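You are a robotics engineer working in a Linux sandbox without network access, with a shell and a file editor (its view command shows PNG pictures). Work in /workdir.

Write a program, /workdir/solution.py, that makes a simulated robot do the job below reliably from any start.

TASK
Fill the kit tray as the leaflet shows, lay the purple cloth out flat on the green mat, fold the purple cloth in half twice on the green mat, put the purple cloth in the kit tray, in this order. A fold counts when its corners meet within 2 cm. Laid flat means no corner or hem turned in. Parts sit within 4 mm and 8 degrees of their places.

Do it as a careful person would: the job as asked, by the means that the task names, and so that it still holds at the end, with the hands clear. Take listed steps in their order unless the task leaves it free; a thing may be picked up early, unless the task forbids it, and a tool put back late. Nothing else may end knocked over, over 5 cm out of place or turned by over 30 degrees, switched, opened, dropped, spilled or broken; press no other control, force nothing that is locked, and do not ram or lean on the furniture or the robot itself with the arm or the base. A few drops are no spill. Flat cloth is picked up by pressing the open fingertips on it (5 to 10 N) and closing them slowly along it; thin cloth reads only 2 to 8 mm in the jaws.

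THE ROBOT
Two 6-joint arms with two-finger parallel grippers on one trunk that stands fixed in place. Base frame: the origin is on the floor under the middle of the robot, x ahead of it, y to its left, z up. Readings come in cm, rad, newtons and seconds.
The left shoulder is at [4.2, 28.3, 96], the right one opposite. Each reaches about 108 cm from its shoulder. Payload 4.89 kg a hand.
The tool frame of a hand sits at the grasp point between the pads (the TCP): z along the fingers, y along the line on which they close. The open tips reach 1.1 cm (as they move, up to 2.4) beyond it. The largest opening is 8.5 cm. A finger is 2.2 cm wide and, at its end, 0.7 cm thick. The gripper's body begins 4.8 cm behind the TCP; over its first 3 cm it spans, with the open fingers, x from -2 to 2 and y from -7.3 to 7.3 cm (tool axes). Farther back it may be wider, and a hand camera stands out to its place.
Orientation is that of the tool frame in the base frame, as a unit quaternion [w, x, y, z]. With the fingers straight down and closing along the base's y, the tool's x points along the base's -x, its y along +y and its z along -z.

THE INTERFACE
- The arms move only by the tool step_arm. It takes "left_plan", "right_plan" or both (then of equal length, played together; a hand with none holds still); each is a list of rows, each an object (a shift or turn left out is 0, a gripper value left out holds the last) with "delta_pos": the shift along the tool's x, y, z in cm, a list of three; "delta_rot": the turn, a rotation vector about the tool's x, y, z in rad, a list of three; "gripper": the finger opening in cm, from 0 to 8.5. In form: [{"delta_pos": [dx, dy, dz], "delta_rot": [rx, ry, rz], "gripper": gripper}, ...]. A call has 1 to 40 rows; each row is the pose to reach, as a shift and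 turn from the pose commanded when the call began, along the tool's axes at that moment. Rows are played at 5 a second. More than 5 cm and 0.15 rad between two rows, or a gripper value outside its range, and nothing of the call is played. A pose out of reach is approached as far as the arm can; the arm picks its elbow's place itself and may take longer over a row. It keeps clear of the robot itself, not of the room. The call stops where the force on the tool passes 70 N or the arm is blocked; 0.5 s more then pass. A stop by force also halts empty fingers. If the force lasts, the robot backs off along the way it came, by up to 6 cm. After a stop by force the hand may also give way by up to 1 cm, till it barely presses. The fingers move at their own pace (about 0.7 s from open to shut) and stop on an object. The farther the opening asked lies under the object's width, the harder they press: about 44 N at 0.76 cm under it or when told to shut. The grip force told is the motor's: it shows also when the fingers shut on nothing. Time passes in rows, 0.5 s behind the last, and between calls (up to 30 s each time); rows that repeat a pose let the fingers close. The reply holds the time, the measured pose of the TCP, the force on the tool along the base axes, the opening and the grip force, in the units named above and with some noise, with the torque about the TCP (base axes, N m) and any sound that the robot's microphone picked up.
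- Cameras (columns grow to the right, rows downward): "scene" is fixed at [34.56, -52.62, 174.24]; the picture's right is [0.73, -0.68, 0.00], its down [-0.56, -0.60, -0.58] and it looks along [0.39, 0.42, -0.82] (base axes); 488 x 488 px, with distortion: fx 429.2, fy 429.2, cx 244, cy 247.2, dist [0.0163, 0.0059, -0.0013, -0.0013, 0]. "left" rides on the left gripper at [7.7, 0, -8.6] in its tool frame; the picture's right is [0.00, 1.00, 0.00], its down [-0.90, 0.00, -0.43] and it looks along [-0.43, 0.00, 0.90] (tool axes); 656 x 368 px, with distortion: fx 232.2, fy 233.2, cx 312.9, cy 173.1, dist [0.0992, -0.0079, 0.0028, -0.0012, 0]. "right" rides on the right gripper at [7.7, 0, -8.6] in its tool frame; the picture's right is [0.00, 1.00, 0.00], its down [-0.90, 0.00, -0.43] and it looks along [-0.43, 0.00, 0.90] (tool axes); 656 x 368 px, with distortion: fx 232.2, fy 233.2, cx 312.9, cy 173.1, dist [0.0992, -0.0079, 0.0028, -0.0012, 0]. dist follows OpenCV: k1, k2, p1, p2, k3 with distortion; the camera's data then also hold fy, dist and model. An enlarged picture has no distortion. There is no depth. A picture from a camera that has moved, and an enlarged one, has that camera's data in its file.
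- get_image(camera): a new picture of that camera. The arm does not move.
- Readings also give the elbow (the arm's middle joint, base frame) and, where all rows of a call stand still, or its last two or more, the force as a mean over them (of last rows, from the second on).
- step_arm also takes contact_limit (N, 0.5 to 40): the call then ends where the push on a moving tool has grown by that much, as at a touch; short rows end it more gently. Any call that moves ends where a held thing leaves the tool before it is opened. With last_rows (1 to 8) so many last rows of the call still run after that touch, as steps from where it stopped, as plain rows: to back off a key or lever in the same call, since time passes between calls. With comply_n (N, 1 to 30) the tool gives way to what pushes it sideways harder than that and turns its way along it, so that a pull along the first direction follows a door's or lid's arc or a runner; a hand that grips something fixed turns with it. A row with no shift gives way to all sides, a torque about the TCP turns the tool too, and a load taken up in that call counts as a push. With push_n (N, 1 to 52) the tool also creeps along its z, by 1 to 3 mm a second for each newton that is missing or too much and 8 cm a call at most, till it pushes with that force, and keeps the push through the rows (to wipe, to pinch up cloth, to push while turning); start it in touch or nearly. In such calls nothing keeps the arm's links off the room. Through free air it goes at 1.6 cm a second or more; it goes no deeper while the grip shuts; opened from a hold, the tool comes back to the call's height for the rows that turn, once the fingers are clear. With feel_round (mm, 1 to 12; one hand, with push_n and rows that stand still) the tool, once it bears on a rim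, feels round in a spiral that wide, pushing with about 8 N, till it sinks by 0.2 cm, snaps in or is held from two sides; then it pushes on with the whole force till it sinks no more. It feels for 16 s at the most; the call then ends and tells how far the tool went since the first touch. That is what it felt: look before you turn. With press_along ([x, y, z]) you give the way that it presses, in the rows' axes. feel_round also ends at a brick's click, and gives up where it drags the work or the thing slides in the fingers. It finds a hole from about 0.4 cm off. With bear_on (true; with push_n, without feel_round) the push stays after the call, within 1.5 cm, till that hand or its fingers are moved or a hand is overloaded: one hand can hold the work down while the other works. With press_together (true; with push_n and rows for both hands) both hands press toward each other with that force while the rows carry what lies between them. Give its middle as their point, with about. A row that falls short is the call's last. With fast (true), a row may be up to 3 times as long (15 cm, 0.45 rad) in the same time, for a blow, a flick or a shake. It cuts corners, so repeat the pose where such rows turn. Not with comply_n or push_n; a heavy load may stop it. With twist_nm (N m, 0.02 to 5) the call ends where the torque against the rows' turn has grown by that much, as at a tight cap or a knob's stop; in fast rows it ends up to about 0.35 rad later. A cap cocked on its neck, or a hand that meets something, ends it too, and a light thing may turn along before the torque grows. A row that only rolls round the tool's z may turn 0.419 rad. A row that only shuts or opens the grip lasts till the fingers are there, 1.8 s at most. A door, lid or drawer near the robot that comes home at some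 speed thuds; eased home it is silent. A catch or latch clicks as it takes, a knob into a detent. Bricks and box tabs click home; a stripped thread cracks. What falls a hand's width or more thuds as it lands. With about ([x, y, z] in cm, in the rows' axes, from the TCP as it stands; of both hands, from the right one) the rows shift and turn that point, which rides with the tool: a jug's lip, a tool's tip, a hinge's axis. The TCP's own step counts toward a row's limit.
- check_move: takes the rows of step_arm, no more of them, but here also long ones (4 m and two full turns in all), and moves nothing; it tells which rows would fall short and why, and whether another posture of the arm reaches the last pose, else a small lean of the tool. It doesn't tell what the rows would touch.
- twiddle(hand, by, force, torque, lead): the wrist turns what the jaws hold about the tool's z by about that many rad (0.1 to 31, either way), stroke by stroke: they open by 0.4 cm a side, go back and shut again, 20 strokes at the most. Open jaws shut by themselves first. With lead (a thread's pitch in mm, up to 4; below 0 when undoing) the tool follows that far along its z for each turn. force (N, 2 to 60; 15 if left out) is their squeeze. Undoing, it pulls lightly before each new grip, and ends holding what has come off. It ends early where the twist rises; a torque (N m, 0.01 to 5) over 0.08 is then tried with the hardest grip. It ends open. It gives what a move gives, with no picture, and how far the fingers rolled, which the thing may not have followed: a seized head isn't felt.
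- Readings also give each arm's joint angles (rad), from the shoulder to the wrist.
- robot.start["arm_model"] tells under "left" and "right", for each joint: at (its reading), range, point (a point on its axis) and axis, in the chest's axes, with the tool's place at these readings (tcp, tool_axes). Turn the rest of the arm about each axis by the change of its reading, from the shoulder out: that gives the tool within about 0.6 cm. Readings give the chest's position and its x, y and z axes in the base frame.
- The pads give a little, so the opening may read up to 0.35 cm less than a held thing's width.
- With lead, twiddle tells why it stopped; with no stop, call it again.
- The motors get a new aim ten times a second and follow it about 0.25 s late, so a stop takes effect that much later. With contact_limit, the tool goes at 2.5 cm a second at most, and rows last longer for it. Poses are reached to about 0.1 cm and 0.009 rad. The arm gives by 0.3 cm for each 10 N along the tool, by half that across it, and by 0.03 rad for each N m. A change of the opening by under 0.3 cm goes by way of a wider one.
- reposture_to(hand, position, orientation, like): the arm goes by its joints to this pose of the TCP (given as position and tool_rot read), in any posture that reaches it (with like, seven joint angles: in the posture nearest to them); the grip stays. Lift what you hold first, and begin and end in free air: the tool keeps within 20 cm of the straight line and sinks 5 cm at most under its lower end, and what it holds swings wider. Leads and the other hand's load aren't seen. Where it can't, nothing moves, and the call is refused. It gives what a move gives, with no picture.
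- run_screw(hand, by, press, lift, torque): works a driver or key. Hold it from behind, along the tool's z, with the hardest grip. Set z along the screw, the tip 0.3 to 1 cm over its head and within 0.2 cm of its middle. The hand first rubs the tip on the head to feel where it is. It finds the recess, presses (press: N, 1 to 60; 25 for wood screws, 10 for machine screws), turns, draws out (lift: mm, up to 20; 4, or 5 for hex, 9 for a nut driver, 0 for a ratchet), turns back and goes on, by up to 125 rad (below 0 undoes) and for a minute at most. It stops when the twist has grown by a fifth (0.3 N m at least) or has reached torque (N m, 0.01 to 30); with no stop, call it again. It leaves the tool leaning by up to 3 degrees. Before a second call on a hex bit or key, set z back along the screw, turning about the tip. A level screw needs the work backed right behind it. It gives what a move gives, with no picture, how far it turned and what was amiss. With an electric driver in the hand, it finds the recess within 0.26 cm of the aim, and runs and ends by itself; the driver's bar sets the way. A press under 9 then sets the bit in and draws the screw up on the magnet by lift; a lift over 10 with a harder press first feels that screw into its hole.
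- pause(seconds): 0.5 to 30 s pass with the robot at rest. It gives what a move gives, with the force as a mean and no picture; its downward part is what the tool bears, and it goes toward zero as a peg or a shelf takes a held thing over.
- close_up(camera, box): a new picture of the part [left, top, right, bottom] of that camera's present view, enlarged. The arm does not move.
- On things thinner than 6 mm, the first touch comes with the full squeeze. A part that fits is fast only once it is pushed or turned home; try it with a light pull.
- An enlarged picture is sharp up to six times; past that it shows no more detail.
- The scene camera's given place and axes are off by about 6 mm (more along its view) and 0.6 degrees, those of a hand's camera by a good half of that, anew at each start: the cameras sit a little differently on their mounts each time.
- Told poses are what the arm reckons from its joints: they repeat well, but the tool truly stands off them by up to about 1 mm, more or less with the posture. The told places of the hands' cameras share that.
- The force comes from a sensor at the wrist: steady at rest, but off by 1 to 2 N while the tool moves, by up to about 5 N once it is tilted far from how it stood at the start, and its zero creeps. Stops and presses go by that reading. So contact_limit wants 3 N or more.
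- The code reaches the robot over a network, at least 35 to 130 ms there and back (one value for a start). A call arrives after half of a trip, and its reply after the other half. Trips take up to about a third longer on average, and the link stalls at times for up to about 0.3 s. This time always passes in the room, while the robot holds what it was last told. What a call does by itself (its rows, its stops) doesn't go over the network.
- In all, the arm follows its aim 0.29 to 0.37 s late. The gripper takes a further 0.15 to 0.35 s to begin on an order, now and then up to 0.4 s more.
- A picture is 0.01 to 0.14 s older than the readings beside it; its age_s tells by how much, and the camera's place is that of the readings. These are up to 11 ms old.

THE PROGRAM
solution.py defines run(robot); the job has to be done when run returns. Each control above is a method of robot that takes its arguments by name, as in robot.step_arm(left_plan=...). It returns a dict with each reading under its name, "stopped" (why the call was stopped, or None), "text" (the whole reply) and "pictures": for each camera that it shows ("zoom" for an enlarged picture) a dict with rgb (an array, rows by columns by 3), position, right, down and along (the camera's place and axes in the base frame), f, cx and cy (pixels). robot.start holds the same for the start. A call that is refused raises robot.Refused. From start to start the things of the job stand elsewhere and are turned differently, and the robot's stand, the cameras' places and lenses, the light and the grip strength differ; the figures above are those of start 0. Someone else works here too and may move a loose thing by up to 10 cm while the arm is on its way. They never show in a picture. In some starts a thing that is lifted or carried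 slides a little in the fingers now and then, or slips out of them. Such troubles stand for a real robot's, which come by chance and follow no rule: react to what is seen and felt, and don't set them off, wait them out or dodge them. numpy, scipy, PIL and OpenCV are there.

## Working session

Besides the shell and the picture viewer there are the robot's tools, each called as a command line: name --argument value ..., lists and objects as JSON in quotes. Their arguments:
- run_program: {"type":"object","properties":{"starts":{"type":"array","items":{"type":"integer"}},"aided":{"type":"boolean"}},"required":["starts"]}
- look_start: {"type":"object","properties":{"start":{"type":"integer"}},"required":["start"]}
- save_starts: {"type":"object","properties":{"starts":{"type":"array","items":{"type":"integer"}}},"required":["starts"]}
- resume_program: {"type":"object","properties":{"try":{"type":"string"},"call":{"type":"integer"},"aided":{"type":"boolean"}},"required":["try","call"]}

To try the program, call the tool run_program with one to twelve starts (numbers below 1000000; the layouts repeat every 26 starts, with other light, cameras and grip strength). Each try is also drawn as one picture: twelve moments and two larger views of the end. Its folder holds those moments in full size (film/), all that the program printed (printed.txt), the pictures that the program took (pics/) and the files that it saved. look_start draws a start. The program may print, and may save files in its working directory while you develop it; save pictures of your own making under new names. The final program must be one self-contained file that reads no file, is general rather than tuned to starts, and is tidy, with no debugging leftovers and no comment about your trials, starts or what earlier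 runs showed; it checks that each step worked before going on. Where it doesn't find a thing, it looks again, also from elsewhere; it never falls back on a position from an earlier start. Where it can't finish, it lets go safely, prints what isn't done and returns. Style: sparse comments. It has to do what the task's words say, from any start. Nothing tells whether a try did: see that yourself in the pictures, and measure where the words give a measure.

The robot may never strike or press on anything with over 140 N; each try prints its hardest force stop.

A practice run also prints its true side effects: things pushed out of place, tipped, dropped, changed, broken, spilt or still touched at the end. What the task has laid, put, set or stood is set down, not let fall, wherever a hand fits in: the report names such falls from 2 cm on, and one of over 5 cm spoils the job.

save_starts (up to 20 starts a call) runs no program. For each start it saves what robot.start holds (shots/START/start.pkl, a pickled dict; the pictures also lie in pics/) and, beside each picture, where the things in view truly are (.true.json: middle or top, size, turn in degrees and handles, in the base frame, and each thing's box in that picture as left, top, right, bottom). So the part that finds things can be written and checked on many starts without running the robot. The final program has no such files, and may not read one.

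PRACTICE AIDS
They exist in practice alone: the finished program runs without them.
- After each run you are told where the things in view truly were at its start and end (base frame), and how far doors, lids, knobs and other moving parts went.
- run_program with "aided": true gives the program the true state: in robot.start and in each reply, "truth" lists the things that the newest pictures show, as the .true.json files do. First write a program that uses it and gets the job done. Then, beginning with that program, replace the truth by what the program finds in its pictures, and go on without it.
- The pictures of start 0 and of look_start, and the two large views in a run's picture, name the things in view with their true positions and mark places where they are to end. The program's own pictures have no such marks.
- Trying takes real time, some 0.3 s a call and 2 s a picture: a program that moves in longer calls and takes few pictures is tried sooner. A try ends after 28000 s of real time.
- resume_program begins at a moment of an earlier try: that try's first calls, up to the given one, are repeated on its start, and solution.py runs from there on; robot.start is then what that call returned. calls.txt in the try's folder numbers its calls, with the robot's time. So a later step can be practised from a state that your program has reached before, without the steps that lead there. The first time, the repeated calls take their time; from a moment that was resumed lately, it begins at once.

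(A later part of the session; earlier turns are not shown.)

```bash
cd /workdir; cat src/base.py; cat src/dbg.py
```

```text
from types import SimpleNamespace

import numpy as np
import cv2
from scipy.ndimage import gaussian_filter1d, minimum_filter1d
from scipy.optimize import least_squares
from scipy.spatial.transform import Rotation

HANDS = ("left", "right")
TIP = 2.35
UP = np.array([0.0, 0.0, 1.0])
ARM_RADIUS = 4.5
HAND_SHAPE = np.array([[0, y, z, radius] for y, z, radius in ((1.8, 1.2, 1.3), (2.5, -1.5, 1.5), (3.5, -4.5, 2.2), (3.0, -7.5, 2.5)) for y in (y, -y)]
                      + [[0, 0, -11, 4.0], [7.9, 0, -9.5, 2.2], [5.5, 0, -13, 1.5], [-4.5, 0, -15, 2.3]])


def unit(v):
    v = np.asarray(v, float)
    return v / max(np.linalg.norm(v), 1e-9)


def turn(vector):
    return cv2.Rodrigues(np.asarray(vector, float))[0]


def turn_vector(matrix):
    return Rotation.from_matrix(matrix).as_rotvec()


def heading(angle):
    return np.array([np.cos(angle), np.sin(angle), 0.0])


def wrap(angle, period=2 * np.pi):
    return (angle + period / 2) % period - period / 2


def at(xy, z):
    return np.array([xy[0], xy[1], z], float)


def down_pose(yaw=0.0, lean=0.0, toward=None):
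    """Fingers down, the camera behind them as seen along yaw; the tips lean toward a heading."""
    toward = yaw if toward is None else toward
    return turn(-lean * heading(toward + np.pi / 2)) @ turn(yaw * UP) @ np.diag([-1.0, 1.0, -1.0])


def pose_angles(rot):
    """The yaw and the lean (a level rotation vector) of a tool orientation."""
    axis = np.cross(-UP, rot[:, 2])
    lean = unit(axis) * np.arctan2(np.linalg.norm(axis), -rot[2, 2])
    ahead = -(turn(-lean) @ rot)[:, 0]
    return np.arctan2(ahead[1], ahead[0]), lean


def blend(start, end):
    """Orientations between two, by the way that never winds the wrist through its back."""
    (yaw0, lean0), (yaw1, lean1) = pose_angles(start), pose_angles(end)
    size = abs(yaw1 - yaw0) + np.linalg.norm(lean1 - lean0)
    return size, lambda t: turn(lean0 + t * (lean1 - lean0)) @ down_pose(yaw0 + t * (yaw1 - yaw0))


class Camera:
    def __init__(self, picture):
        self.rgb = picture["rgb"]
        self.position = np.array(picture["position"], float)
        self.axes = np.column_stack([picture["right"], picture["down"], picture["along"]]).astype(float)
        self.matrix = np.array([[picture["f"], 0, picture["cx"]], [0, picture.get("fy", picture["f"]), picture["cy"]], [0, 0, 1.0]])
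        self.dist = np.array(picture.get("dist", np.zeros(5)), float)

    def project(self, points):
        local = (np.asarray(points, float) - self.position) @ self.axes
        depth = np.maximum(local[..., 2], 1e-3)
        x, y = local[..., 0] / depth, local[..., 1] / depth
        if self.dist.any():
            k1, k2, p1, p2, k3 = self.dist
            r2 = np.minimum(x * x + y * y, 4.0)
            gain = 1 + r2 * (k1 + r2 * (k2 + r2 * k3))
            x, y = x * gain + 2 * p1 * x * y + p2 * (r2 + 2 * x * x), y * gain + p1 * (r2 + 2 * y * y) + 2 * p2 * x * y
        return np.stack([x * self.matrix[0, 0] + self.matrix[0, 2], y * self.matrix[1, 1] + self.matrix[1, 2]], -1)

    def rays(self, pixels):
        pixels = np.asarray(pixels, float)
        flat = cv2.undistortPoints(pixels.reshape(-1, 1, 2), self.matrix, self.dist).reshape(-1, 2)
        rays = np.column_stack([flat, np.ones(len(flat))]) @ self.axes.T
        return (rays / np.linalg.norm(rays, axis=1, keepdims=True)).reshape(pixels.shape[:-1] + (3,))

    def on_level(self, pixels, z):
        rays = self.rays(pixels)
        return self.position + rays * ((z - self.position[2]) / np.minimum(rays[..., 2:], -1e-3))


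class Reach:
    """Where an arm's links lie and what it reaches with its elbow up, from the arm's model."""

    def __init__(self, model, chest):
        points = np.array(model["point"]) + chest
        across = np.array(model["axis"][1])
        flat = points - np.outer((points - points[0]) @ across, across)
        wrist = points[5] + np.dot(points[6] - points[5], model["axis"][5]) * np.array(model["axis"][5])
        self.base = points[0]
        self.offset = (wrist - self.base) @ across
        self.upper, self.fore = np.linalg.norm(flat[3] - flat[1]), np.linalg.norm(flat[4] - flat[3])
        self.link = np.linalg.norm(wrist - points[5])
        self.hand = np.linalg.norm(np.array(model["tcp"]) + chest - wrist)

    def bearing(self, point):
        return np.arctan2(point[1] - self.base[1], point[0] - self.base[0])

    def joints(self, position, rot):
        """The arm's azimuth and its three wrist joints, from the hand inward."""
        wrist = position - self.hand * rot[:, 2]
        azimuth = self.bearing(wrist) - np.arcsin(self.offset / max(np.linalg.norm((wrist - self.base)[:2]), 20))
        across = heading(azimuth + np.pi / 2)
        middle = wrist - self.link * unit(np.cross(rot[:, 2], across))
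        return azimuth, wrist, middle, middle - self.offset * across

    def allows(self, position, rot, spare=0.0):
        azimuth, _, _, inner = self.joints(position, rot)
        if abs(rot[:, 2] @ heading(azimuth + np.pi / 2)) > 0.9 or abs(wrap(pose_angles(rot)[0] - azimuth)) > 2.7:
            return False
        return np.linalg.norm(inner - self.base) < self.upper + self.fore - 0.7 - spare

    def spheres(self, position, rot):
        """Rows of x, y, z and radius that cover the hand (first) and the arm up to the elbow."""
        azimuth, wrist, middle, inner = self.joints(position, rot)
        span = min(np.linalg.norm(inner - self.base), self.upper + self.fore - 1e-3)
        bend = np.arccos((self.upper ** 2 + span ** 2 - self.fore ** 2) / (2 * self.upper * span))
        elbow = self.base + self.upper * turn(-bend * heading(azimuth + np.pi / 2)) @ unit(inner - self.base)
        links = ((position - 14 * rot[:, 2], wrist - 3 * rot[:, 2], 4), (wrist, middle + 0.3 * (middle - wrist), 4), (middle, inner + 0.2 * (inner - middle), 5), (inner, elbow, 11))
        arm = np.vstack([np.linspace(first, last, count) for first, last, count in links])
        return np.vstack([np.column_stack([position + HAND_SHAPE[:, :3] @ rot.T, HAND_SHAPE[:, 3]]), np.column_stack([arm, np.full(len(arm), ARM_RADIUS)])])

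    def leaning(self, position, yaw, toward=None, least=0.0, most=0.95, ahead=0.0, spare=0.0):
        """The most upright orientation that reaches position with the point so far ahead of the TCP."""
        toward = self.bearing(position) if toward is None else toward
        for lean in np.arange(least, most, 0.03):
            rot = down_pose(yaw, lean, toward)
            if self.allows(position - ahead * rot[:, 2], rot, spare):
                return rot
        return None

    def nearest(self, position, rot):
        """The pose itself, or else leant about the fingertips until the arm reaches it."""
        tip, across = position + TIP * rot[:, 2], heading(self.bearing(position) + np.pi / 2)
        for lean in np.arange(0, 0.8, 0.01):
            leant = turn(-lean * across) @ rot
            if self.allows(tip - TIP * leant[:, 2], leant):
                return tip - TIP * leant[:, 2], leant
        return position, rot


def gap(first, second):
    return (np.linalg.norm(first[:, None, :3] - second[:, :3], axis=-1) - first[:, None, 3] - second[:, 3]).min()


class Body:
    def __init__(self, robot):
        self.robot = robot
        self.state = dict(robot.start)
        chest = np.array(self.state["chest position"])
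        self.reach = {hand: Reach(robot.start["arm_model"][hand], chest) for hand in HANDS}
        self.last = None

    def p(self, hand):
        return np.array(self.state[hand + "_position"], float)

    def r(self, hand):
        w, x, y, z = self.state[hand + "_tool_rot"]
        return Rotation.from_quat([x, y, z, w]).as_matrix()

    def force(self, hand):
        return np.array(self.state[hand + "_contact_force"], float)

    def opening(self, hand):
        return self.state[hand + "_opening"]

    def step(self, **arguments):
        reply = self.robot.step_arm(**arguments)
        self.state.update(reply)
        self.last = reply
        self.state["stopped"] = reply["stopped"] or next((line for line in reply["text"].splitlines() if "out of reach" in line), None)
        return self.state["stopped"]

    def even(self, paths):
        """The same paths with rows put in wherever a step is too long."""
        before = {hand: (self.p(hand), self.r(hand)) for hand in paths}
        evened = {hand: [] for hand in paths}
        for i in range(max(len(rows) for rows in paths.values())):
            ends = {hand: rows[min(i, len(rows) - 1)] for hand, rows in paths.items()}
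            steps = {hand: (ends[hand][0] - before[hand][0], turn_vector(ends[hand][1] @ before[hand][1].T)) for hand in paths}
            count = 1 + int(max(max(np.linalg.norm(shift) / 4.9, np.linalg.norm(twist) / 0.145) for shift, twist in steps.values()))
            for hand, (shift, twist) in steps.items():
                evened[hand] += [(before[hand][0] + shift * k / count, turn(twist * k / count) @ before[hand][1], ends[hand][2]) for k in range(1, count + 1)]
                before[hand] = ends[hand][:2]
        return evened

    def play(self, paths, **options):
        """paths: per hand, rows of (position, rotation, opening or None) in the base frame."""
        paths = self.even(paths)
        count = max(len(rows) for rows in paths.values())
        for first in range(0, count, 40):
            plans = {}
            for hand, rows in paths.items():
                p, r = self.p(hand), self.r(hand)
                plan = []
                for i in range(first, min(first + 40, count)):
                    position, rot, grip = rows[min(i, len(rows) - 1)]
                    row = {"delta_pos": (r.T @ (position - p)).tolist(), "delta_rot": turn_vector(r.T @ rot).tolist()}
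                    if grip is not None:
                        row["gripper"] = float(grip)
                    plan.append(row)
                plans[hand + "_plan"] = plan
            stopped = self.step(**plans, **options)
            if stopped:
                return stopped
        return None

    def move(self, goals, speed=20.0, **options):
        """goals: per hand, a list of (position, rotation, opening); None keeps a value."""
        paths = {hand: [] for hand in goals}
        now = {hand: (self.p(hand), self.r(hand)) for hand in goals}
        for leg in range(max(len(g) for g in goals.values())):
            ends, count = {}, 1
            for hand, legs in goals.items():
                position, rot, grip = legs[min(leg, len(legs) - 1)]
                position = now[hand][0] if position is None else np.asarray(position, float)
                rot = now[hand][1] if rot is None else rot
                size, between = blend(now[hand][1], rot)
                ends[hand] = position, rot, grip, between
                count = max(count, int(np.ceil(np.linalg.norm(position - now[hand][0]) * 5 / speed)), int(np.ceil(size / 0.12)))
            for hand, (position, rot, grip, between) in ends.items():
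                p = now[hand][0]
                for i in range(1, count + 1):
                    paths[hand].append((*self.reach[hand].nearest(p + (position - p) * i / count, between(i / count)), grip))
                now[hand] = position, rot
        return self.play(paths, **options)

    def go(self, hand, position=None, rot=None, grip=None, **options):
        return self.move({hand: [(position, rot, grip)]}, **options)

    def picture(self, camera, box=None):
        if box is None:
            self.last = self.robot.get_image(camera=camera)
            return Camera(self.last["pictures"][camera])
        self.last = self.robot.close_up(camera=camera, box=[int(round(v)) for v in box])
        return Camera(self.last["pictures"]["zoom"])

import time
T0 = time.time()
LOG = open('log.txt', 'w')
def truth(b, name):
    t = b.last['truth'] if b.last and any(x['name'] == name for x in b.last['truth']) else b.state['truth']
    return [x for x in t if x['name'] == name][0]
def log(*a):
    print(*a, file=LOG, flush=True)
def say(b, *a, hands=HANDS):
    s = b.state
    log(f"[{time.time()-T0:5.0f}|{s['time_s']:5.0f}]", *a, ('| STOP ' + s['stopped'].replace('out of reach, approached as far as the arm can', 'short').replace('the force on the tool changed by as much as was asked', 'touch').replace('stopped in ', '').split('; the commanded')[0][:130]) if s['stopped'] else '', *[f"| {h[0]} p{np.round(s[h+'_position'],1).tolist()} F{s[h+'_contact_force']} o{s[h+'_opening']} g{s[h+'_grip_force']}" for h in hands])
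def zoom_at(b, cam, point, half):
    c = SCENE[0] if cam == 'scene' else b.picture(cam)
    px = c.project(point)
    rad = half * c.matrix[0, 0] / np.linalg.norm(point - c.position)
    h, w = c.rgb.shape[:2]
    x0 = np.clip(px[0] - rad, 0, max(w - 2 * rad, 0)); y0 = np.clip(px[1] - rad, 0, max(h - 2 * rad, 0))
    return b.picture(cam, [x0, y0, min(x0 + 2 * rad, w), min(y0 + 2 * rad, h)])
def ortho(c, centre, half, step=0.1, z=74.3):
    xs = centre[0] + np.arange(half, -half, -step); ys = centre[1] + np.arange(half, -half, -step)
    P = np.stack([*np.meshgrid(xs, ys, indexing='ij'), np.full((len(xs), len(ys)), z)], -1)
    px = c.project(P).astype(np.float32)
    return cv2.remap(c.rgb, px[..., 0], px[..., 1], cv2.INTER_LINEAR)
COUNT = [0]
def save(name, rgb):
    COUNT[0] += 1
    cv2.imwrite(f'v{COUNT[0]:02d}_{name}.png', np.ascontiguousarray(rgb[:, :, ::-1]))

ARM_MODEL = {'left': {'at': [0.12741, 0.29671, 0.0, 1.6146, 1.91236, 1.57115, 0.12741], 'range': [[-2.96706, 2.96706], [-1.65806, 1.95477], [0.0, 0.0], [0.03491, 2.86234], [-1.15192, 4.76475], [-2.96706, 2.96706], [-3.05433, 3.05433]], 'point': [[6.0, 42.0, 0.0], [4.25, 28.31, 0.0], [4.25, 28.31, 0.0], [18.24, 39.73, 40.64], [54.89, 35.03, 27.55], [53.28, 22.44, 27.55], [63.21, 21.17, 17.56]], 'axis': [[0.0, 0.0, -1.0], [0.127, 0.9919, 0.0], [0.0, 0.0, 0.0], [0.127, 0.9919, 0.0], [-0.127, -0.9919, 0.0], [0.9919, -0.127, 0.001], [-0.001, -0.0002, 1.0]], 'slides': [False, False, False, False, False, False, False], 'tcp': [63.22, 21.17, 3.36], 'tool_axes': [[-1.0, 0.0, -0.001], [0.0, 1.0, 0.0002], [0.001, 0.0002, -1.0]]}, 'right': {'at': [0.15324, 0.1789, 0.0, 1.77203, 1.95058, 1.57045, 0.15359], 'range': [[-2.96706, 2.96706], [-1.65806, 1.95477], [0.0, 0.0], [0.03491, 2.86234], [-1.15192, 4.76475], [-2.96706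, 2.96706], [-3.05433, 3.05433]], 'point': [[6.0, -42.0, 0.0], [3.89, -28.36, 0.0], [3.89, -28.36, 0.0], [13.37, -40.15, 41.82], [49.34, -34.6, 27.28], [47.41, -22.05, 27.28], [57.28, -20.52, 17.28]], 'axis': [[0.0, 0.0, 1.0], [-0.1526, 0.9883, 0.0], [0.0, 0.0, 0.0], [-0.1526, 0.9883, 0.0], [0.1526, -0.9883, 0.0], [-0.9883, -0.1526, 0.0004], [-0.0004, 0.0002, -1.0]], 'slides': [False, False, False, False, False, False, False], 'tcp': [57.28, -20.52, 3.07], 'tool_axes': [[-1.0, 0.0004, 0.0004], [0.0004, 1.0, 0.0002], [-0.0004, 0.0002, -1.0]]}}
SCENE = []
def prepare(robot):
    SCENE.append(Camera((robot.start if 'scene' in robot.start.get('pictures', {}) else robot.get_image(camera='scene'))['pictures']['scene']))
    if 'arm_model' not in robot.start:
        log('no arm model', list(robot.start))
        robot.start['arm_model'] = ARM_MODEL
    if 'left_position' not in robot.start:
        robot.start.update(robot.pause(seconds=0.5))
def draw_outline(c, o, centre, marks=(), own=(), half=30):
    im = ortho(c, centre, half)
    f = lambda p: (int((centre[1] + half - p[1]) * 10), int((centre[0] + half - p[0]) * 10))
    if o is not None:
        for p in o.points[::6]: cv2.circle(im, f(p), 0, (255, 255, 255), -1)
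        for t in o.tips:
            cv2.line(im, f(t.point), f(t.point + 2 * t.inward), (255, 0, 0), 2)
            cv2.putText(im, '%d/%d' % (np.degrees(t.angle), np.degrees(t.close)), f(t.point - 1.5 * t.inward), 0, 0.5, (255, 255, 255), 1)
        cv2.putText(im, 'area %d' % o.area, (5, 590), 0, 0.8, (255, 255, 255), 2)
    for p in own: cv2.circle(im, f(p), 7, (255, 255, 0), 1)
    for p in marks: cv2.circle(im, f(p), 5, (0, 255, 255), -1)
    return im

def variant():
    import os
    for k in range(100):
        try:
            os.mkdir(f'/workdir/tmp/var/{k}'); log('variant', k); return k
        except FileExistsError:
            pass
```

```bash
cd /workdir; cat src/cloth_see.py; cat src/cloth_act.py
```

```text
def smooth(rgb, sigma=1.0):
    return cv2.GaussianBlur(rgb.astype(np.float32), (0, 0), sigma)


def purple(rgb):
    r, g, b = np.moveaxis(smooth(rgb) + 6, -1, 0)
    return np.minimum(np.log(b / g) + 0.02, np.log(r / g) + 0.08)


class Outline:
    """The cloth's outline on the table, counter-clockwise, with its salient points."""

    def __init__(self, points):
        if cv2.contourArea(points.astype(np.float32), oriented=True) < 0:
            points = points[::-1]
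        run = np.concatenate([[0], np.cumsum(np.linalg.norm(np.diff(points, axis=0, append=points[:1]), axis=1))])
        even = np.arange(0, run[-1], 0.1)
        self.points = np.column_stack([np.interp(even, run[:-1], points[:, k], period=run[-1]) for k in (0, 1)])
        contour = self.points.astype(np.float32)
        moments = cv2.moments(contour)
        self.area = moments["m00"]
        self.centre = np.array([moments["m10"], moments["m01"]]) / self.area
        self.tips = self.find_tips()

    def find_tips(self):
        def sides(span):
            back, ahead = np.roll(self.points, span, 0) - self.points, np.roll(self.points, -span, 0) - self.points
            return np.arctan2(ahead[:, 1], ahead[:, 0]), np.arctan2(back[:, 1], back[:, 0])

        def opening(span):
            ahead, back = sides(span)
            return (back - ahead) % (2 * np.pi)

        wide, close = opening(40), opening(12)
        sharp = 0.6 * wide + 0.4 * close
        tips = []
        for i in np.flatnonzero((sharp == minimum_filter1d(sharp, 71, mode="wrap")) & (sharp < 2.65)):
            tips.append(SimpleNamespace(index=i, point=self.points[i], angle=wide[i], close=close[i], inward=heading(sides(40)[0][i] + wide[i] / 2)[:2]))
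        return tips

    def between(self, first, second):
        """How far the outline from one tip to the next lies outside their chord, point by point."""
        part = np.roll(self.points, -first.index, 0)[:(second.index - first.index) % len(self.points)]
        along = unit(second.point - first.point)
        return (part - first.point) @ np.array([along[1], -along[0]])

    def inside(self, point):
        return cv2.pointPolygonTest(self.points.astype(np.float32), (float(point[0]), float(point[1])), True)

    def quad(self):
        """Corners of the four straight sides that fit best, and the outline's largest step off them."""
        corners = cv2.boxPoints(cv2.minAreaRect(self.points.astype(np.float32))).astype(float)
        if cv2.contourArea(corners.astype(np.float32), oriented=True) < 0:
            corners = corners[::-1]
        for _ in range(3):
            along = np.array([unit(v) for v in np.roll(corners, -1, 0) - corners])
            off = np.abs(np.einsum("nkj,kj->nk", self.points[:, None] - corners, along[:, ::-1] * [1, -1]))
            lines = []
            for k in range(4):
                near = self.points[off.argmin(1) == k]
                if len(near) < 20:
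                    return corners, np.inf
                lines.append(cv2.fitLine(near.astype(np.float32), cv2.DIST_HUBER, 0.2, 0.01, 0.01).ravel().astype(float))
            for k in range(4):
                a, b = lines[k - 1], lines[k]
                steps = np.linalg.lstsq(np.column_stack([a[:2], -b[:2]]), b[2:] - a[2:], rcond=None)[0]
                corners[k] = a[2:] + steps[0] * a[:2]
        return corners, off.min(1).max()


def cloth_outline(camera, level):
    mask = cv2.morphologyEx((purple(camera.rgb) > 0).astype(np.uint8), cv2.MORPH_OPEN, np.ones((3, 3), np.uint8))
    mask = cv2.morphologyEx(mask, cv2.MORPH_CLOSE, np.ones((3, 3), np.uint8))
    contours = cv2.findContours(mask, cv2.RETR_EXTERNAL, cv2.CHAIN_APPROX_NONE)[0]
    if not contours:
        return None
    pixels = max(contours, key=cv2.contourArea)[:, 0].astype(float)
    if len(pixels) < 60:
        return None
    outline = Outline(camera.on_level(gaussian_filter1d(pixels, 1.2, axis=0, mode="wrap"), level)[:, :2])
    outline.whole = bool(np.all(pixels > 1) and np.all(pixels < np.array(mask.shape[::-1]) - 2))
    return outline if outline.area > 30 else None


SIDE = 29.5
REST = {"left": np.array([56.0, 42.0, 104.0]), "right": np.array([56.0, -38.0, 104.0])}
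OUTWARD = {"left": 1.0, "right": -1.0}


def tip_offset(rot):
    """From the TCP to where the shut fingertips meet a level surface."""
    return rot @ np.array([-0.9 * np.tanh(rot[2, 0] / 0.12), -0.5 * np.tanh(rot[2, 1] / 0.12), TIP])


def tip_goal(tip, rot, grip=None):
    return tip - tip_offset(rot), rot, grip


def angle_of(vector):
    return np.arctan2(vector[1], vector[0])


class ClothWork:
    def __init__(self, body, mat):
        self.body, self.mat, self.level = body, mat[:2], mat[2]
        self.random = np.random.default_rng(0)
        self.opening, self.inset, self.steps, self.unpinch = 4.0, 2.5, 3, 0

    def tip(self, hand):
        return self.body.p(hand) + tip_offset(self.body.r(hand))

    def yaw(self, hand):
        return pose_angles(self.body.r(hand))[0]

    def carried(self, hand, tip, yaw):
        reach = self.body.reach[hand]
        rot = reach.leaning(tip, yaw, ahead=TIP, spare=1.0)
        return tip_goal(tip, down_pose(yaw, 0.95, reach.bearing(tip)) if rot is None else rot)

    def look(self, centre=None, name='look'):
        body = self.body
        centre = self.mat if centre is None else centre
        spot = np.array([min(centre[0], self.mat[0]) - 8, max(centre[1], 12), self.level + 44])
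        goals = {"left": (spot, body.reach["left"].leaning(spot, 0.0, 0.0, least=0.08)), "right": (REST["right"], down_pose())}
        rise = {hand: self.carried(hand, at(self.tip(hand), max(self.tip(hand)[2], self.level + 14)), self.yaw(hand)) for hand in HANDS}
        body.move({"left": [rise["left"]], "right": [rise["right"], (*goals["right"], None)]}, speed=24)
        body.go("left", *goals["left"], 8.5, speed=24)
        camera = body.picture("left")
        middle = np.clip(camera.project(at(centre, self.level))[0], 185, 656 - 185)
        camera = body.picture("left", [middle - 185, 0, middle + 185, 208])
        outline = cloth_outline(camera, self.level + 0.1)
        t = truth(body, 'purple cloth')  #DBG
        self.truth = t  #DBG
        self.picture = camera, outline, centre  #DBG
        say(body, name, t['own_corners'], t['lies_open'], t['top_z'], 'area', round(outline.area), 'off', round(outline.quad()[1], 2), hands=[])  #DBG
        return outline

    def note(self, name, marks=()):  #DBG
        save(name, draw_outline(*self.picture, marks=marks, own=self.truth['own_corners'], half=27))  #DBG

    def pinch_poses(self, hand, point, ridge):
        """(cost, orientation) of the ways to pinch a ridge along a heading at a point."""
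        reach, tip, found = self.body.reach[hand], at(point, self.level), []
        for off in np.radians([0, 15, -15, 30, -30, 45, -45, 60, -60]):
            for yaw in (wrap(ridge + off), wrap(ridge + off + np.pi)):
                toward = yaw if np.cos(yaw - reach.bearing(tip)) > 0 else yaw + np.pi
                rot = reach.leaning(tip + 5 * UP, yaw, toward, most=0.8, ahead=TIP, spare=1.0) if abs(yaw) < 2.3 else None
                if rot is not None and reach.allows(tip - tip_offset(rot), rot):
                    found.append((abs(off) + 2.0 * np.arccos(-rot[2, 2]), rot))
        return found

    def pinch(self, grips, opening=None):
        body = self.body
        opening = opening or self.opening
        tips = {hand: at(point, self.level) for hand, (point, _) in grips.items()}
        goals = {hand: [self.carried(hand, tips[hand] + 12 * UP, pose_angles(rot)[0])[:2] + (opening,), tip_goal(tips[hand] + 5 * UP, rot)] for hand, (_, rot) in grips.items()}
        for hand in set(HANDS) - set(grips):
            goals[hand] = [(REST[hand], down_pose(), None)]
        body.move(goals, speed=24)
        body.move({hand: [tip_goal(tips[hand] + 0.3 * UP, rot)] for hand, (_, rot) in grips.items()}, speed=12)
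        say(body, 'down', [np.round(self.tip(h) - tips[h], 2).tolist() for h in grips], [np.round(np.degrees([pose_angles(r)[0], np.arccos(-r[2, 2])])).tolist() for _, r in grips.values()], hands=[])  #DBG
        body.step(**{hand + "_plan": [{}] * 3 for hand in grips}, push_n=6)
        widths = np.linspace(opening, 0, self.steps + 1)[1:]
        body.step(**{hand + "_plan": [{"gripper": float(width)} for width in widths] for hand in grips}, push_n=6)
        body.move({hand: [(body.p(hand) + 2 * UP, None, 0.0)] for hand in grips}, speed=6)
        say(body, 'pinched', hands=grips)  #DBG
        return self.holds(grips)

    def holds(self, hands):
        return all(self.body.opening(hand) > 0.08 for hand in hands)

    def let_go(self, hands, away=None):
        body = self.body
        if self.unpinch:
            body.step(**{hand + "_plan": [{}] * 2 for hand in hands}, push_n=self.unpinch)
        body.step(**{hand + "_plan": [{"gripper": self.opening}] for hand in hands})
        body.move({hand: [(body.p(hand) + 5 * UP, None, None)] for hand in hands}, speed=12)

    def shake_out(self, outline):
        """Hang the cloth from one tip and draw it out along the table."""
        choices = []
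        for tip in outline.tips:
            point = tip.point + 3.0 * tip.inward
            worth = np.linalg.norm(tip.point - outline.centre) / 4 - tip.angle - tip.close + self.random.normal(0, 0.2)
            for hand in HANDS:
                choices += [(cost * 0.5 + 0.3 * abs(pose_angles(rot)[0]) - worth, hand, point, rot) for cost, rot in self.pinch_poses(hand, point, angle_of(tip.inward))]
        _, hand, point, rot = min(choices, key=lambda c: c[0])
        self.note('one', [point])  #DBG
        if not self.pinch({hand: (point, rot)}):
            return self.let_go([hand])
        side, x = OUTWARD[hand], self.mat[0] - 5
        yaw = np.clip(self.yaw(hand), -1.0, 1.0)
        path = [self.carried(hand, at(point, self.level + 20), self.yaw(hand))]
        path += [self.carried(hand, np.array([x, self.mat[1] + side * y, self.level + z]), yaw) for y, z in ((-21, 41), (-17, 34), (5, 10), (18, 0.4))]
        self.body.move({hand: path}, speed=20)
        say(self.body, 'drawn', hands=[hand])  #DBG
        self.let_go([hand])

    def edge_choices(self, outline):
        """Pairs of tips along one side of the outline, the likeliest hems first."""
        def squareness(tip):
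            return np.exp(-max(tip.angle - 1.68, 0) ** 2 / 0.08) * (0.6 if tip.angle < 1.35 else 1.0)

        choices = []
        for first in outline.tips:
            for second in outline.tips:
                length = np.linalg.norm(second.point - first.point)
                if first is second or length < 13:
                    continue
                off = outline.between(first, second)
                if off.max() > 3.5:
                    continue
                corners = sorted([squareness(first), squareness(second)])
                whole = np.exp(-max(abs(length - SIDE + 0.5) - 1.0, 0) ** 2 / 8)
                worth = corners[1] + corners[0] * (0.5 + 1.5 * whole) + 0.5 * whole - 0.25 * off.max() + 0.05 * off.min()
                worth += min(length, SIDE) / SIDE - 0.3 * max(length - SIDE - 1.5, 0)
                choices.append((worth, first, second))
        return choices

    def pair_grips(self, first, second, inset):
        """The best way to give two tips, in counter-clockwise order, to the two hands."""
        best = None
        for left, right, flips in ((second, first, False), (first, second, True)):
            swing = wrap(np.pi / 2 - angle_of(left.point - right.point))
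            if abs(swing) > 2.0:
                continue
            grips, total = {}, 0.3 * abs(swing) + 0.6 * flips
            for hand, tip in zip(HANDS, (left, right)):
                point = tip.point + inset * tip.inward
                ways = [(cost + 0.4 * abs(pose_angles(rot)[0] + swing * (not flips)), rot) for cost, rot in self.pinch_poses(hand, point, angle_of(tip.inward))]
                if ways:
                    cost, rot = min(ways, key=lambda way: way[0])
                    grips[hand], total = (point, rot), total + cost
            if len(grips) == 2 and (best is None or total < best[0]):
                best = total, grips, flips
        return best

    def pair_path(self, stations):
        """Both hands' goals for stations of (middle, heading to the left hand, half span, yaws)."""
        return {hand: [self.carried(hand, middle + OUTWARD[hand] * half * heading(angle), yaws[k]) for middle, angle, half, yaws in stations] for k, hand in enumerate(HANDS)}

    def pair_now(self):
        left, right = self.tip("left"), self.tip("right")
        return (left + right) / 2, np.pi / 2 + wrap(angle_of(left - right) - np.pi / 2), np.linalg.norm(left - right) / 2, np.array([self.yaw(hand) for hand in HANDS])

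    def spread(self, grips):
        """Lift the cloth by two points, draw it taut between them and pull it onto the mat."""
        body = self.body
        if not self.pinch(grips):
            return self.let_go(HANDS)
        middle, angle, half, yaws = self.pair_now()
        half -= 1.0
        level_yaws = np.array([0.0, 0.0])
        hang = np.array([self.mat[0] - 12, self.mat[1], self.level + 33])
        stations = [(middle + 6 * UP, angle, half, yaws)]
        stations += [(middle + 6 * UP + t * (hang - middle - 6 * UP), angle + t * (np.pi / 2 - angle), half, yaws + t * (level_yaws - yaws)) for t in (0.25, 0.5, 0.75, 1.0)]
        body.move(self.pair_path(stations), speed=18)
        say(body, 'hang')  #DBG
        body.move({hand: [(body.p(hand) + OUTWARD[hand] * (19 - half) * heading(np.pi / 2), None, None)] for hand in HANDS}, speed=2.5, contact_limit=4)
        half = self.pair_now()[2] - 0.3
        say(body, 'taut', round(half * 2, 1), truth(body, 'purple cloth')['own_corners'])  #DBG
        path = ((-25, 31), (-25, 20), (-10, 9), (3, 3), (9.5, 0.3))
        body.move(self.pair_path([(np.array([self.mat[0] + x, self.mat[1], self.level + z]), np.pi / 2, half, level_yaws) for x, z in path]), speed=15)
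        say(body, 'laid')  #DBG
        self.let_go(HANDS)

    def is_flat(self, outline):
        corners, off = outline.quad()
        sides = np.linalg.norm(corners - np.roll(corners, 1, 0), axis=1)
        return off < 0.8 and np.abs(sides - SIDE).max() < 1.2 and all(outline.inside(corner) > -1.0 for corner in corners)

    def lay_flat(self, centre, rounds=5):
        outline = self.look(centre)
        areas = []
        for _ in range(rounds):
            if self.is_flat(outline):
                self.note('flat')  #DBG
                return outline
            areas.append(outline.area)
            best = None
            if outline.area > 0.4 * SIDE ** 2 or len(areas) > 1:
                for worth, first, second in self.edge_choices(outline):
                    way = self.pair_grips(first, second, self.inset)
                    if way is not None:
                        worth += self.random.normal(0, 0.1) - 0.25 * way[0]
                        if best is None or worth > best[0]:
                            best = worth, way[1], way[2]
            if best is None:
                self.shake_out(outline)
            else:
                self.note('two' + 'F' * best[2], [point for point, _ in best[1].values()])  #DBG
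                self.spread(best[1])
            outline = self.look()
        self.note('end')  #DBG
        return None
```

```bash
cd /workdir; cat src/exp4lib.py; cat src/exp5.py; cat src/exp6.py; cat tmp/mm.py tmp/sheet.py tmp/load.py
```

```text
def shot(b, name, half=24):
    t = truth(b, 'purple cloth')
    c = zoom_at(b, 'scene', np.array(t['centre']), half)
    save(name, c.rgb)
    t = truth(b, 'purple cloth')
    log('   ', name, t['own_corners'], t['lies_open'], t['top_z'])

def ridge_rot(w, hand, tip, along, least, yaw=None):
    reach = w.body.reach[hand]
    for l in np.arange(least, 0.9, 0.03):
        rot = down_pose(along if yaw is None else yaw, l, along)
        if reach.allows(tip - TIP * rot[:, 2], rot, 1.0):
            return rot
    log('no reach', hand, tip)
    return rot

def press(b, hands, force):
    for h in hands:
        free = b.force(h)
        for _ in range(3):
            b.step(**{h + "_plan": [{}] * 3}, push_n=force)
            if (free - b.force(h)) @ b.r(h)[:, 2] > 0.55 * force:
                break

def pinch2(w, spec, opening, steps, push=6, quick=True):
    body = w.body
    goal = lambda hand, z: tip_goal(at(spec[hand][0], w.level + z), ridge_rot(w, hand, at(spec[hand][0], w.level + max(z, 4)), *spec[hand][1:]), opening)
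    body.move({hand: [goal(hand, 12), goal(hand, 4), goal(hand, 2), goal(hand, 0.6)] for hand in spec}, speed=24)
    say(body, 'over', hands=spec)
    if body.state['stopped']: shot(body, 'stuck'); raise SystemExit
    press(body, spec, push)
    say(body, 'pressed', hands=spec)
    widths = np.linspace(opening, 0, steps + 1)[1:]
    rows = [{"gripper": float(width), "delta_pos": [0.03 * (i % 2) * quick, 0, 0]} for i, width in enumerate(widths)]
    body.step(**{hand + "_plan": rows + [{}] * 3 for hand in spec}, push_n=push)
    say(body, 'shut', hands=spec)
    body.move({hand: [(body.p(hand) + 2 * UP, None, 0.0)] for hand in spec}, speed=6)
    say(body, 'pinched', hands=spec)

def follow(w, spec, shifts, speed):
    tips = lambda hand, s: at(spec[hand][0], w.level) + s
    return w.body.move({hand: [tip_goal(tips(hand, s), ridge_rot(w, hand, tips(hand, s), *spec[hand][1:])) for s in shifts] for hand in spec}, speed=speed)

def lay(w, spec, shift, way, drag=8, height=1.5, sweep=0):
    b = w.body
    end = at(shift, 0) + 6 * way
    follow(w, spec, [18 * UP], 12)
    axis = unit(at(spec['left'][0] - spec['right'][0], 0))
    p0 = {h: b.p(h) for h in spec}
    b.move({h: [(b.p(h) + OUTWARD[h] * 3 * axis, None, None)] for h in spec}, speed=1.5, contact_limit=3)
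    for h in spec:
        spec[h] = (spec[h][0] + (b.p(h) - p0[h] - 0.25 * OUTWARD[h] * axis)[:2],) + spec[h][1:]
    say(b, 'up', hands=spec); shot(b, 'up')
    follow(w, spec, [end + s * way + z * UP for s, z in ((-15 - drag, 18), (-12 - drag, 13), (-6 - drag, 7), (-5, 3), (0, height))], 10)
    say(b, 'laid', hands=spec); shot(b, 'laid')
    if b.state['stopped']: raise SystemExit
    b.step(**{hand + "_plan": [{"gripper": 4.0}] for hand in spec})
    b.move({hand: [(b.p(hand) + sweep * way, None, None), (b.p(hand) + sweep * way + 6 * UP, None, None)] for hand in spec}, speed=8)

def mids_of(o):
    q = o.quad()[0]
    return (q + np.roll(q, 1, 0)) / 2

def run(robot):
    prepare(robot)
    v = variant()
    b = Body(robot)
    mat = np.array(truth(b, 'green mat')['top'])
    w = ClothWork(b, mat)
    half = w.pair_now()[2] - 0.4
    path = ((-25, 31), (-25, 20), (-16, 9), (-8, 4), (-3.5, 3))
    b.move(w.pair_path([(np.array([w.mat[0] + x, w.mat[1], w.level + z]), np.pi / 2, half, np.array([0.8, -0.8])) for x, z in path]), speed=15)
    say(b, 'laid')
    b.step(**{h + "_plan": [{"gripper": 5.0}] for h in HANDS})
    b.move({h: [(b.p(h) - 5 * b.r(h)[:, 2], None, None)] for h in HANDS}, speed=10)
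    o = w.look(); w.note('part'); shot(b, 'part')
    tips = sorted(sorted(o.tips, key=lambda t: -t.point[0])[:2], key=lambda t: -t.point[1])
    starts = {h: at(t.point + 4.2 * t.inward, w.level + 0.2) for h, t in zip(HANDS, tips)}
    span = np.linalg.norm(starts['left'] - starts['right'])
    log('span', span)
    ends = {h: at(w.mat + [10.0, OUTWARD[h] * (span / 2 + 0.2)], w.level + 0.2) for h in HANDS}
    rots = {h: b.reach[h].leaning(ends[h] + 4 * UP, b.reach[h].bearing(ends[h]), ahead=TIP, spare=1.0) for h in HANDS}
    b.move({h: [tip_goal(starts[h] + 10 * UP, rots[h], 2.5), tip_goal(starts[h] + 0.4 * UP, rots[h])] for h in HANDS}, speed=20)
    press(b, HANDS, 8)
    say(b, 'pressed')
    b.move({h: [(b.p(h) + ends[h] - starts[h], None, None)] for h in HANDS}, speed=5, push_n=8)
    say(b, 'dragged')
    b.move({h: [(b.p(h) + 4 * UP, None, None)] for h in HANDS}, speed=10)
    o = w.look(); w.note('flat'); shot(b, 'end')
    mids = mids_of(o)
    L, R = mids[mids[:, 1].argmax()], mids[mids[:, 1].argmin()]
    a = angle_of(L - R); d = heading(a)[:2]
    spec = {'left': (L - 2.2 * d, a - np.pi, 0.0), 'right': (R + 2.2 * d, a, 0.0)}
    pinch2(w, spec, 4.0, 12)
    lay(w, spec, np.array([77, 15]) - (L + R) / 2, heading(a + np.pi / 2))
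    o = w.look(); w.note('fold1'); shot(b, 'fold1')
    mids = mids_of(o)
    F, N = mids[mids[:, 0].argmax()], mids[mids[:, 0].argmin()]
    a = angle_of(F - N); d = heading(a)[:2]
    spec = {'left': (F - 2.0 * d, a, 0.0), 'right': (N + 2.0 * d, a, 0.7)}
    pinch2(w, spec, 4.0, 12)
    lay(w, spec, np.array([77, 8]) - (F + N) / 2, heading(a - np.pi / 2), drag=5)
    o = w.look(); w.note('fold2'); shot(b, 'fold2')

def run(robot):
    prepare(robot)
    v = variant()
    b = Body(robot)
    mat = np.array([86.5, 16.5, 74.2])
    w = ClothWork(b, mat)
    spec = {h: (w.tip(h)[:2], w.yaw(h), l) for h, l in zip(HANDS, (0.0, 0.7))}
    d = unit(spec['left'][0] - spec['right'][0])
    spec['left'] = (spec['left'][0] - 0.2 * d,) + spec['left'][1:]
    way = heading(angle_of(d) - np.pi / 2)
    end = at(np.array([77, 2.5]) - (spec['left'][0] + spec['right'][0]) / 2, 0)
    follow(w, spec, [end + s * way + z * UP for s, z in ((-24, 18), (-23, 14.8), (-14, 11.8), (-9, 8), (-4, 3), (0, 1.2))], 10)
    say(b, 'laid'); shot(b, 'laid', 16)
    b.step(**{hand + "_plan": [{"gripper": 4.0}] for hand in spec})
    b.move({h: [(b.p(h) - 6 * b.r(h)[:, 2], None, None), (b.p(h) - 6 * b.r(h)[:, 2] + [-12 * (h == 'right'), -12 * (h == 'right'), 3], None, None)] for h in HANDS})
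    say(b, 'off')
    o = w.look(); w.note('fold2'); shot(b, 'fold2', 16)
    q = o.quad()[0]; mids = mids_of(o)
    S = mids[mids[:, 1].argmin()]; inward = unit(q.mean(0) - S)
    inset = [1.2, 2.0, 1.2, 3.0][v]
    spec = {'right': (S + inset * inward, wrap(angle_of(inward) - np.pi / 2), 0.0)}
    b.go('left', REST['left'], down_pose())
    pinch2(w, spec, [4.0, 5.0, 5.0, 6.0][v], 12)
    follow(w, spec, [20 * UP], 12)
    say(b, 'up', hands=spec); shot(b, 'up', 16)
    spec = {'right': (np.array([81.5, -14.5 - 7.3]), 0.0, 0.0)}
    way = heading(-np.pi / 2)
    follow(w, spec, [s * way + z * UP for s, z in ((-22, 20), (-16, 15.5), (-10, 11), (-4, 4.5), (0, 1.2))], 10)
    say(b, 'laid', hands=spec); shot(b, 'laid', 16)
    b.step(right_plan=[{"gripper": 3.0}])
    b.go('right', b.p('right') + 10 * UP)
    b.go('right', REST['right'])
    shot(b, 'end', 16)
import sys,cv2,numpy as np,glob,os
# usage: mm.py out cols cellw file...
out,cols,w=sys.argv[1],int(sys.argv[2]),int(sys.argv[3])
ims=[]
for f in sys.argv[4:]:
    im=cv2.imread(f)
    if im is None: continue
    g=float(os.environ.get('G',0.75))
    im=(255*(im/255.)**g).astype(np.uint8)
    im=cv2.resize(im,(w,int(im.shape[0]*w/im.shape[1])),interpolation=cv2.INTER_AREA)
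    cv2.putText(im,os.path.basename(f)[:-4],(3,14),0,0.5,(0,255,255),1)
    ims.append(im)
rows=[]
for i in range(0,len(ims),cols):
    r=ims[i:i+cols]; h=max(x.shape[0] for x in r)
    r=[np.pad(x,((0,h-x.shape[0]),(0,0),(0,0))) for x in r]
    while len(r)<cols: r.append(np.zeros((h,w,3),np.uint8))
    rows.append(np.hstack(r))
cv2.imwrite(out,np.vstack(rows))
import sys,glob,cv2,numpy as np,os
# sheet.py runprefix width [first last] : one row per try of v*.png
pre,w=sys.argv[1],int(sys.argv[2]); pat=sys.argv[3] if len(sys.argv)>3 else 'v*'
rows=[]
ds=[d for p in pre.split(',') for d in sorted(glob.glob('/workdir/runs/'+p+'*' if not p[-1].isdigit() or '_' not in p else '/workdir/runs/'+p))]
for d in ds:
    r=[]
    for f in sorted(set(sum([glob.glob(d+'/'+q+'.png') for q in pat.split(',')],[]))):
        im=cv2.imread(f); im=(255*(im/255.)**0.75).astype(np.uint8)
        im=cv2.resize(im,(w,int(w*im.shape[0]/im.shape[1])),interpolation=cv2.INTER_AREA)
        im=np.pad(im,((0,max(0,w-im.shape[0])),(0,0),(0,0)))[:w]
        cv2.putText(im,d.split('start')[1]+' '+os.path.basename(f)[1:-4],(2,12),0,0.42,(0,255,255),1); r.append(im)
    rows.append(r)
n=int(os.environ.get('COLS',0))
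if n:
    a=sum(rows,[]); rows=[a[i:i+n] for i in range(0,len(a),n)]
n=max(len(r) for r in rows)
cv2.imwrite('/workdir/tmp/a.png',np.vstack([np.hstack(r+[np.zeros((w,w,3),np.uint8)]*(n-len(r))) for r in rows]))
import json,cv2,numpy as np,glob,os
def load_src(*names):
    g={}
    os.chdir('/workdir/tmp')
    exec(compile(''.join(open('/workdir/src/'+n+'.py').read() for n in names),'<src>','exec'),g)
    os.chdir('/workdir')
    return g
def pic(path):
    d=json.load(open(path[:-4]+'.json')); d['rgb']=cv2.imread(path)[:,:,::-1].copy(); return d
def grid(ims,cols,w,out='/workdir/tmp/a.png',g=0.8):
    ims=[cv2.resize(i,(w,int(i.shape[0]*w/i.shape[1])),interpolation=cv2.INTER_AREA) for i in ims]
    h=max(i.shape[0] for i in ims)
    ims=[np.pad(i,((0,h-i.shape[0]),(0,0),(0,0))) for i in ims]
    while len(ims)%cols: ims.append(np.zeros_like(ims[0]))
    a=np.vstack([np.hstack(ims[i:i+cols]) for i in range(0,len(ims),cols)])
    cv2.imwrite(out,(255*(a[:,:,::-1]/255.)**g).astype(np.uint8))
```

```bash
cd /workdir; ls runs | tail -40; cat shots/0/pics/000_scene.true.json | head -150; ls shots/0 shots/0/pics
```

```text
002_start1
004_start0
005_start0
006_start0
006_start2
007_start0
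007_start10
007_start12
007_start17
007_start20
007_start24
007_start26
007_start50
008_start10
009_start0
009_start10
009_start12
009_start24
009_start26
009_start36
009_start50
009_start52
010_start50
011_start50
012_start50
013_start50
014_start50
015_start50
016_start50
017_start50
018_start50
019_start50
020_start50
021_start50
022_start50
023_start50
024_start50
025_start50
026_start0
{"time_s": 0.0, "things": [{"name": "kit tray", "centre": [83.1, -19.6, 75.7], "size": [21.6, 28.0, 3.4], "yaw": -91.0, "tilt": 0, "foot_top_z": [74.0, 77.4], "box": [233, 230, 362, 351]}, {"name": "foam block", "centre": [73.5, -35.4, 76.1], "size": [20.7, 5.4, 4.2], "yaw": 2.0, "tilt": 0, "foot_top_z": [74.0, 78.2], "box": [276, 313, 352, 392]}, {"name": "blue spray bottle", "centre": [75.7, -44.5, 78.8], "size": [3.0, 3.0, 9.7], "yaw": -178.0, "tilt": 0, "foot_top_z": [74.0, 83.7], "box": [342, 358, 361, 381]}, {"name": "green refill bottle", "centre": [88.0, -56.2, 78.1], "size": [3.0, 3.0, 8.3], "yaw": -105.0, "tilt": 0, "foot_top_z": [74.0, 82.3], "box": [415, 359, 439, 383]}, {"name": "yellow swab tube", "centre": [83.8, -49.5, 77.6], "size": [2.6, 2.6, 7.2], "yaw": -94.0, "tilt": 0, "foot_top_z": [74.0, 81.2], "box": [382, 351, 401, 372]}, {"name": "red lens brush", "centre": [93.0, -35.1, 77.9], "size": [2.4, 2.4, 7.9], "yaw": -154.0, "tilt": 0, "foot_top_z": [74.0, 81.9], "box": [358, 287, 374, 309]}, {"name": "purple cloth", "centre": [89.0, 36.3, 76.1], "corners": [[90.6, 26.1, 75.6], [98.9, 41.9, 75.5], [82.6, 42.8, 75.8], [83.1, 32.3, 75.7]], "top_z": 80.2, "own_corners": [[81.7, 40.1, 74.2], [86.6, 35.3, 74.1], [83.1, 32.3, 75.7], [95.0, 47.4, 74.1]], "lies_open": 0.24, "box": [153, 140, 207, 183]}, {"name": "green mat", "top": [81.5, 11.5, 74.2], "size": [36.0, 36.0],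 "yaw": -90.0}, {"name": "kit tray", "top": [80.1, -19.5, 74.3], "size": [20.8, 21.2], "yaw": -91.0}]}shots/0:
pics
start.pkl

shots/0/pics:
000_left.json
000_left.png
000_left.true.json
000_right.json
000_right.png
000_right.true.json
000_scene.json
000_scene.png
000_scene.true.json
```

View /workdir/start0/pics/000_scene.png

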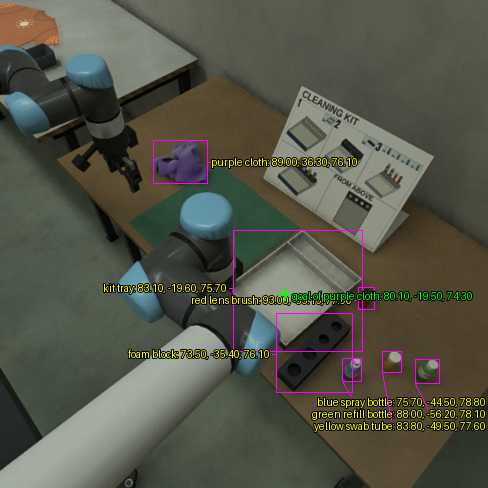

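```bash
cd /workdir; cat src/exp3.py; python3 tmp/sheet.py 009 250; ls runs/009_start0; python3 -c "
import cv2; print(cv2.imread('/workdir/tmp/a.png').shape)"
```

```text
def run(robot):
    prepare(robot)
    b = Body(robot)
    mat = np.array(truth(b, 'green mat')['top']) + [0, 5, 0]
    w = ClothWork(b, mat)
    v = int(round(b.p('left')[0] * 100 + b.p('right')[1] * 100 + robot.start['pictures']['scene']['rgb'][100:110, 100:110].sum())) % 8
    w.opening, w.inset = [(4.0, 2.8), (3.0, 2.0)][v % 2]
    w.steps = [1, 2][v // 2 % 2]
    w.unpinch = [0, 3][v // 4]
    log('variant', w.opening, w.inset, w.steps, w.unpinch)
    o = w.lay_flat(np.array(truth(b, 'purple cloth')['centre'])[:2])
    print('flat' if o else 'not flat')
calls.txt
film
film.png
log.txt
pics
printed.txt
solution.py
v01_one.png
v02_two.png
v03_twoF.png
v04_twoF.png
v05_twoF.png
v06_end.png
(2000, 1500, 3)
```

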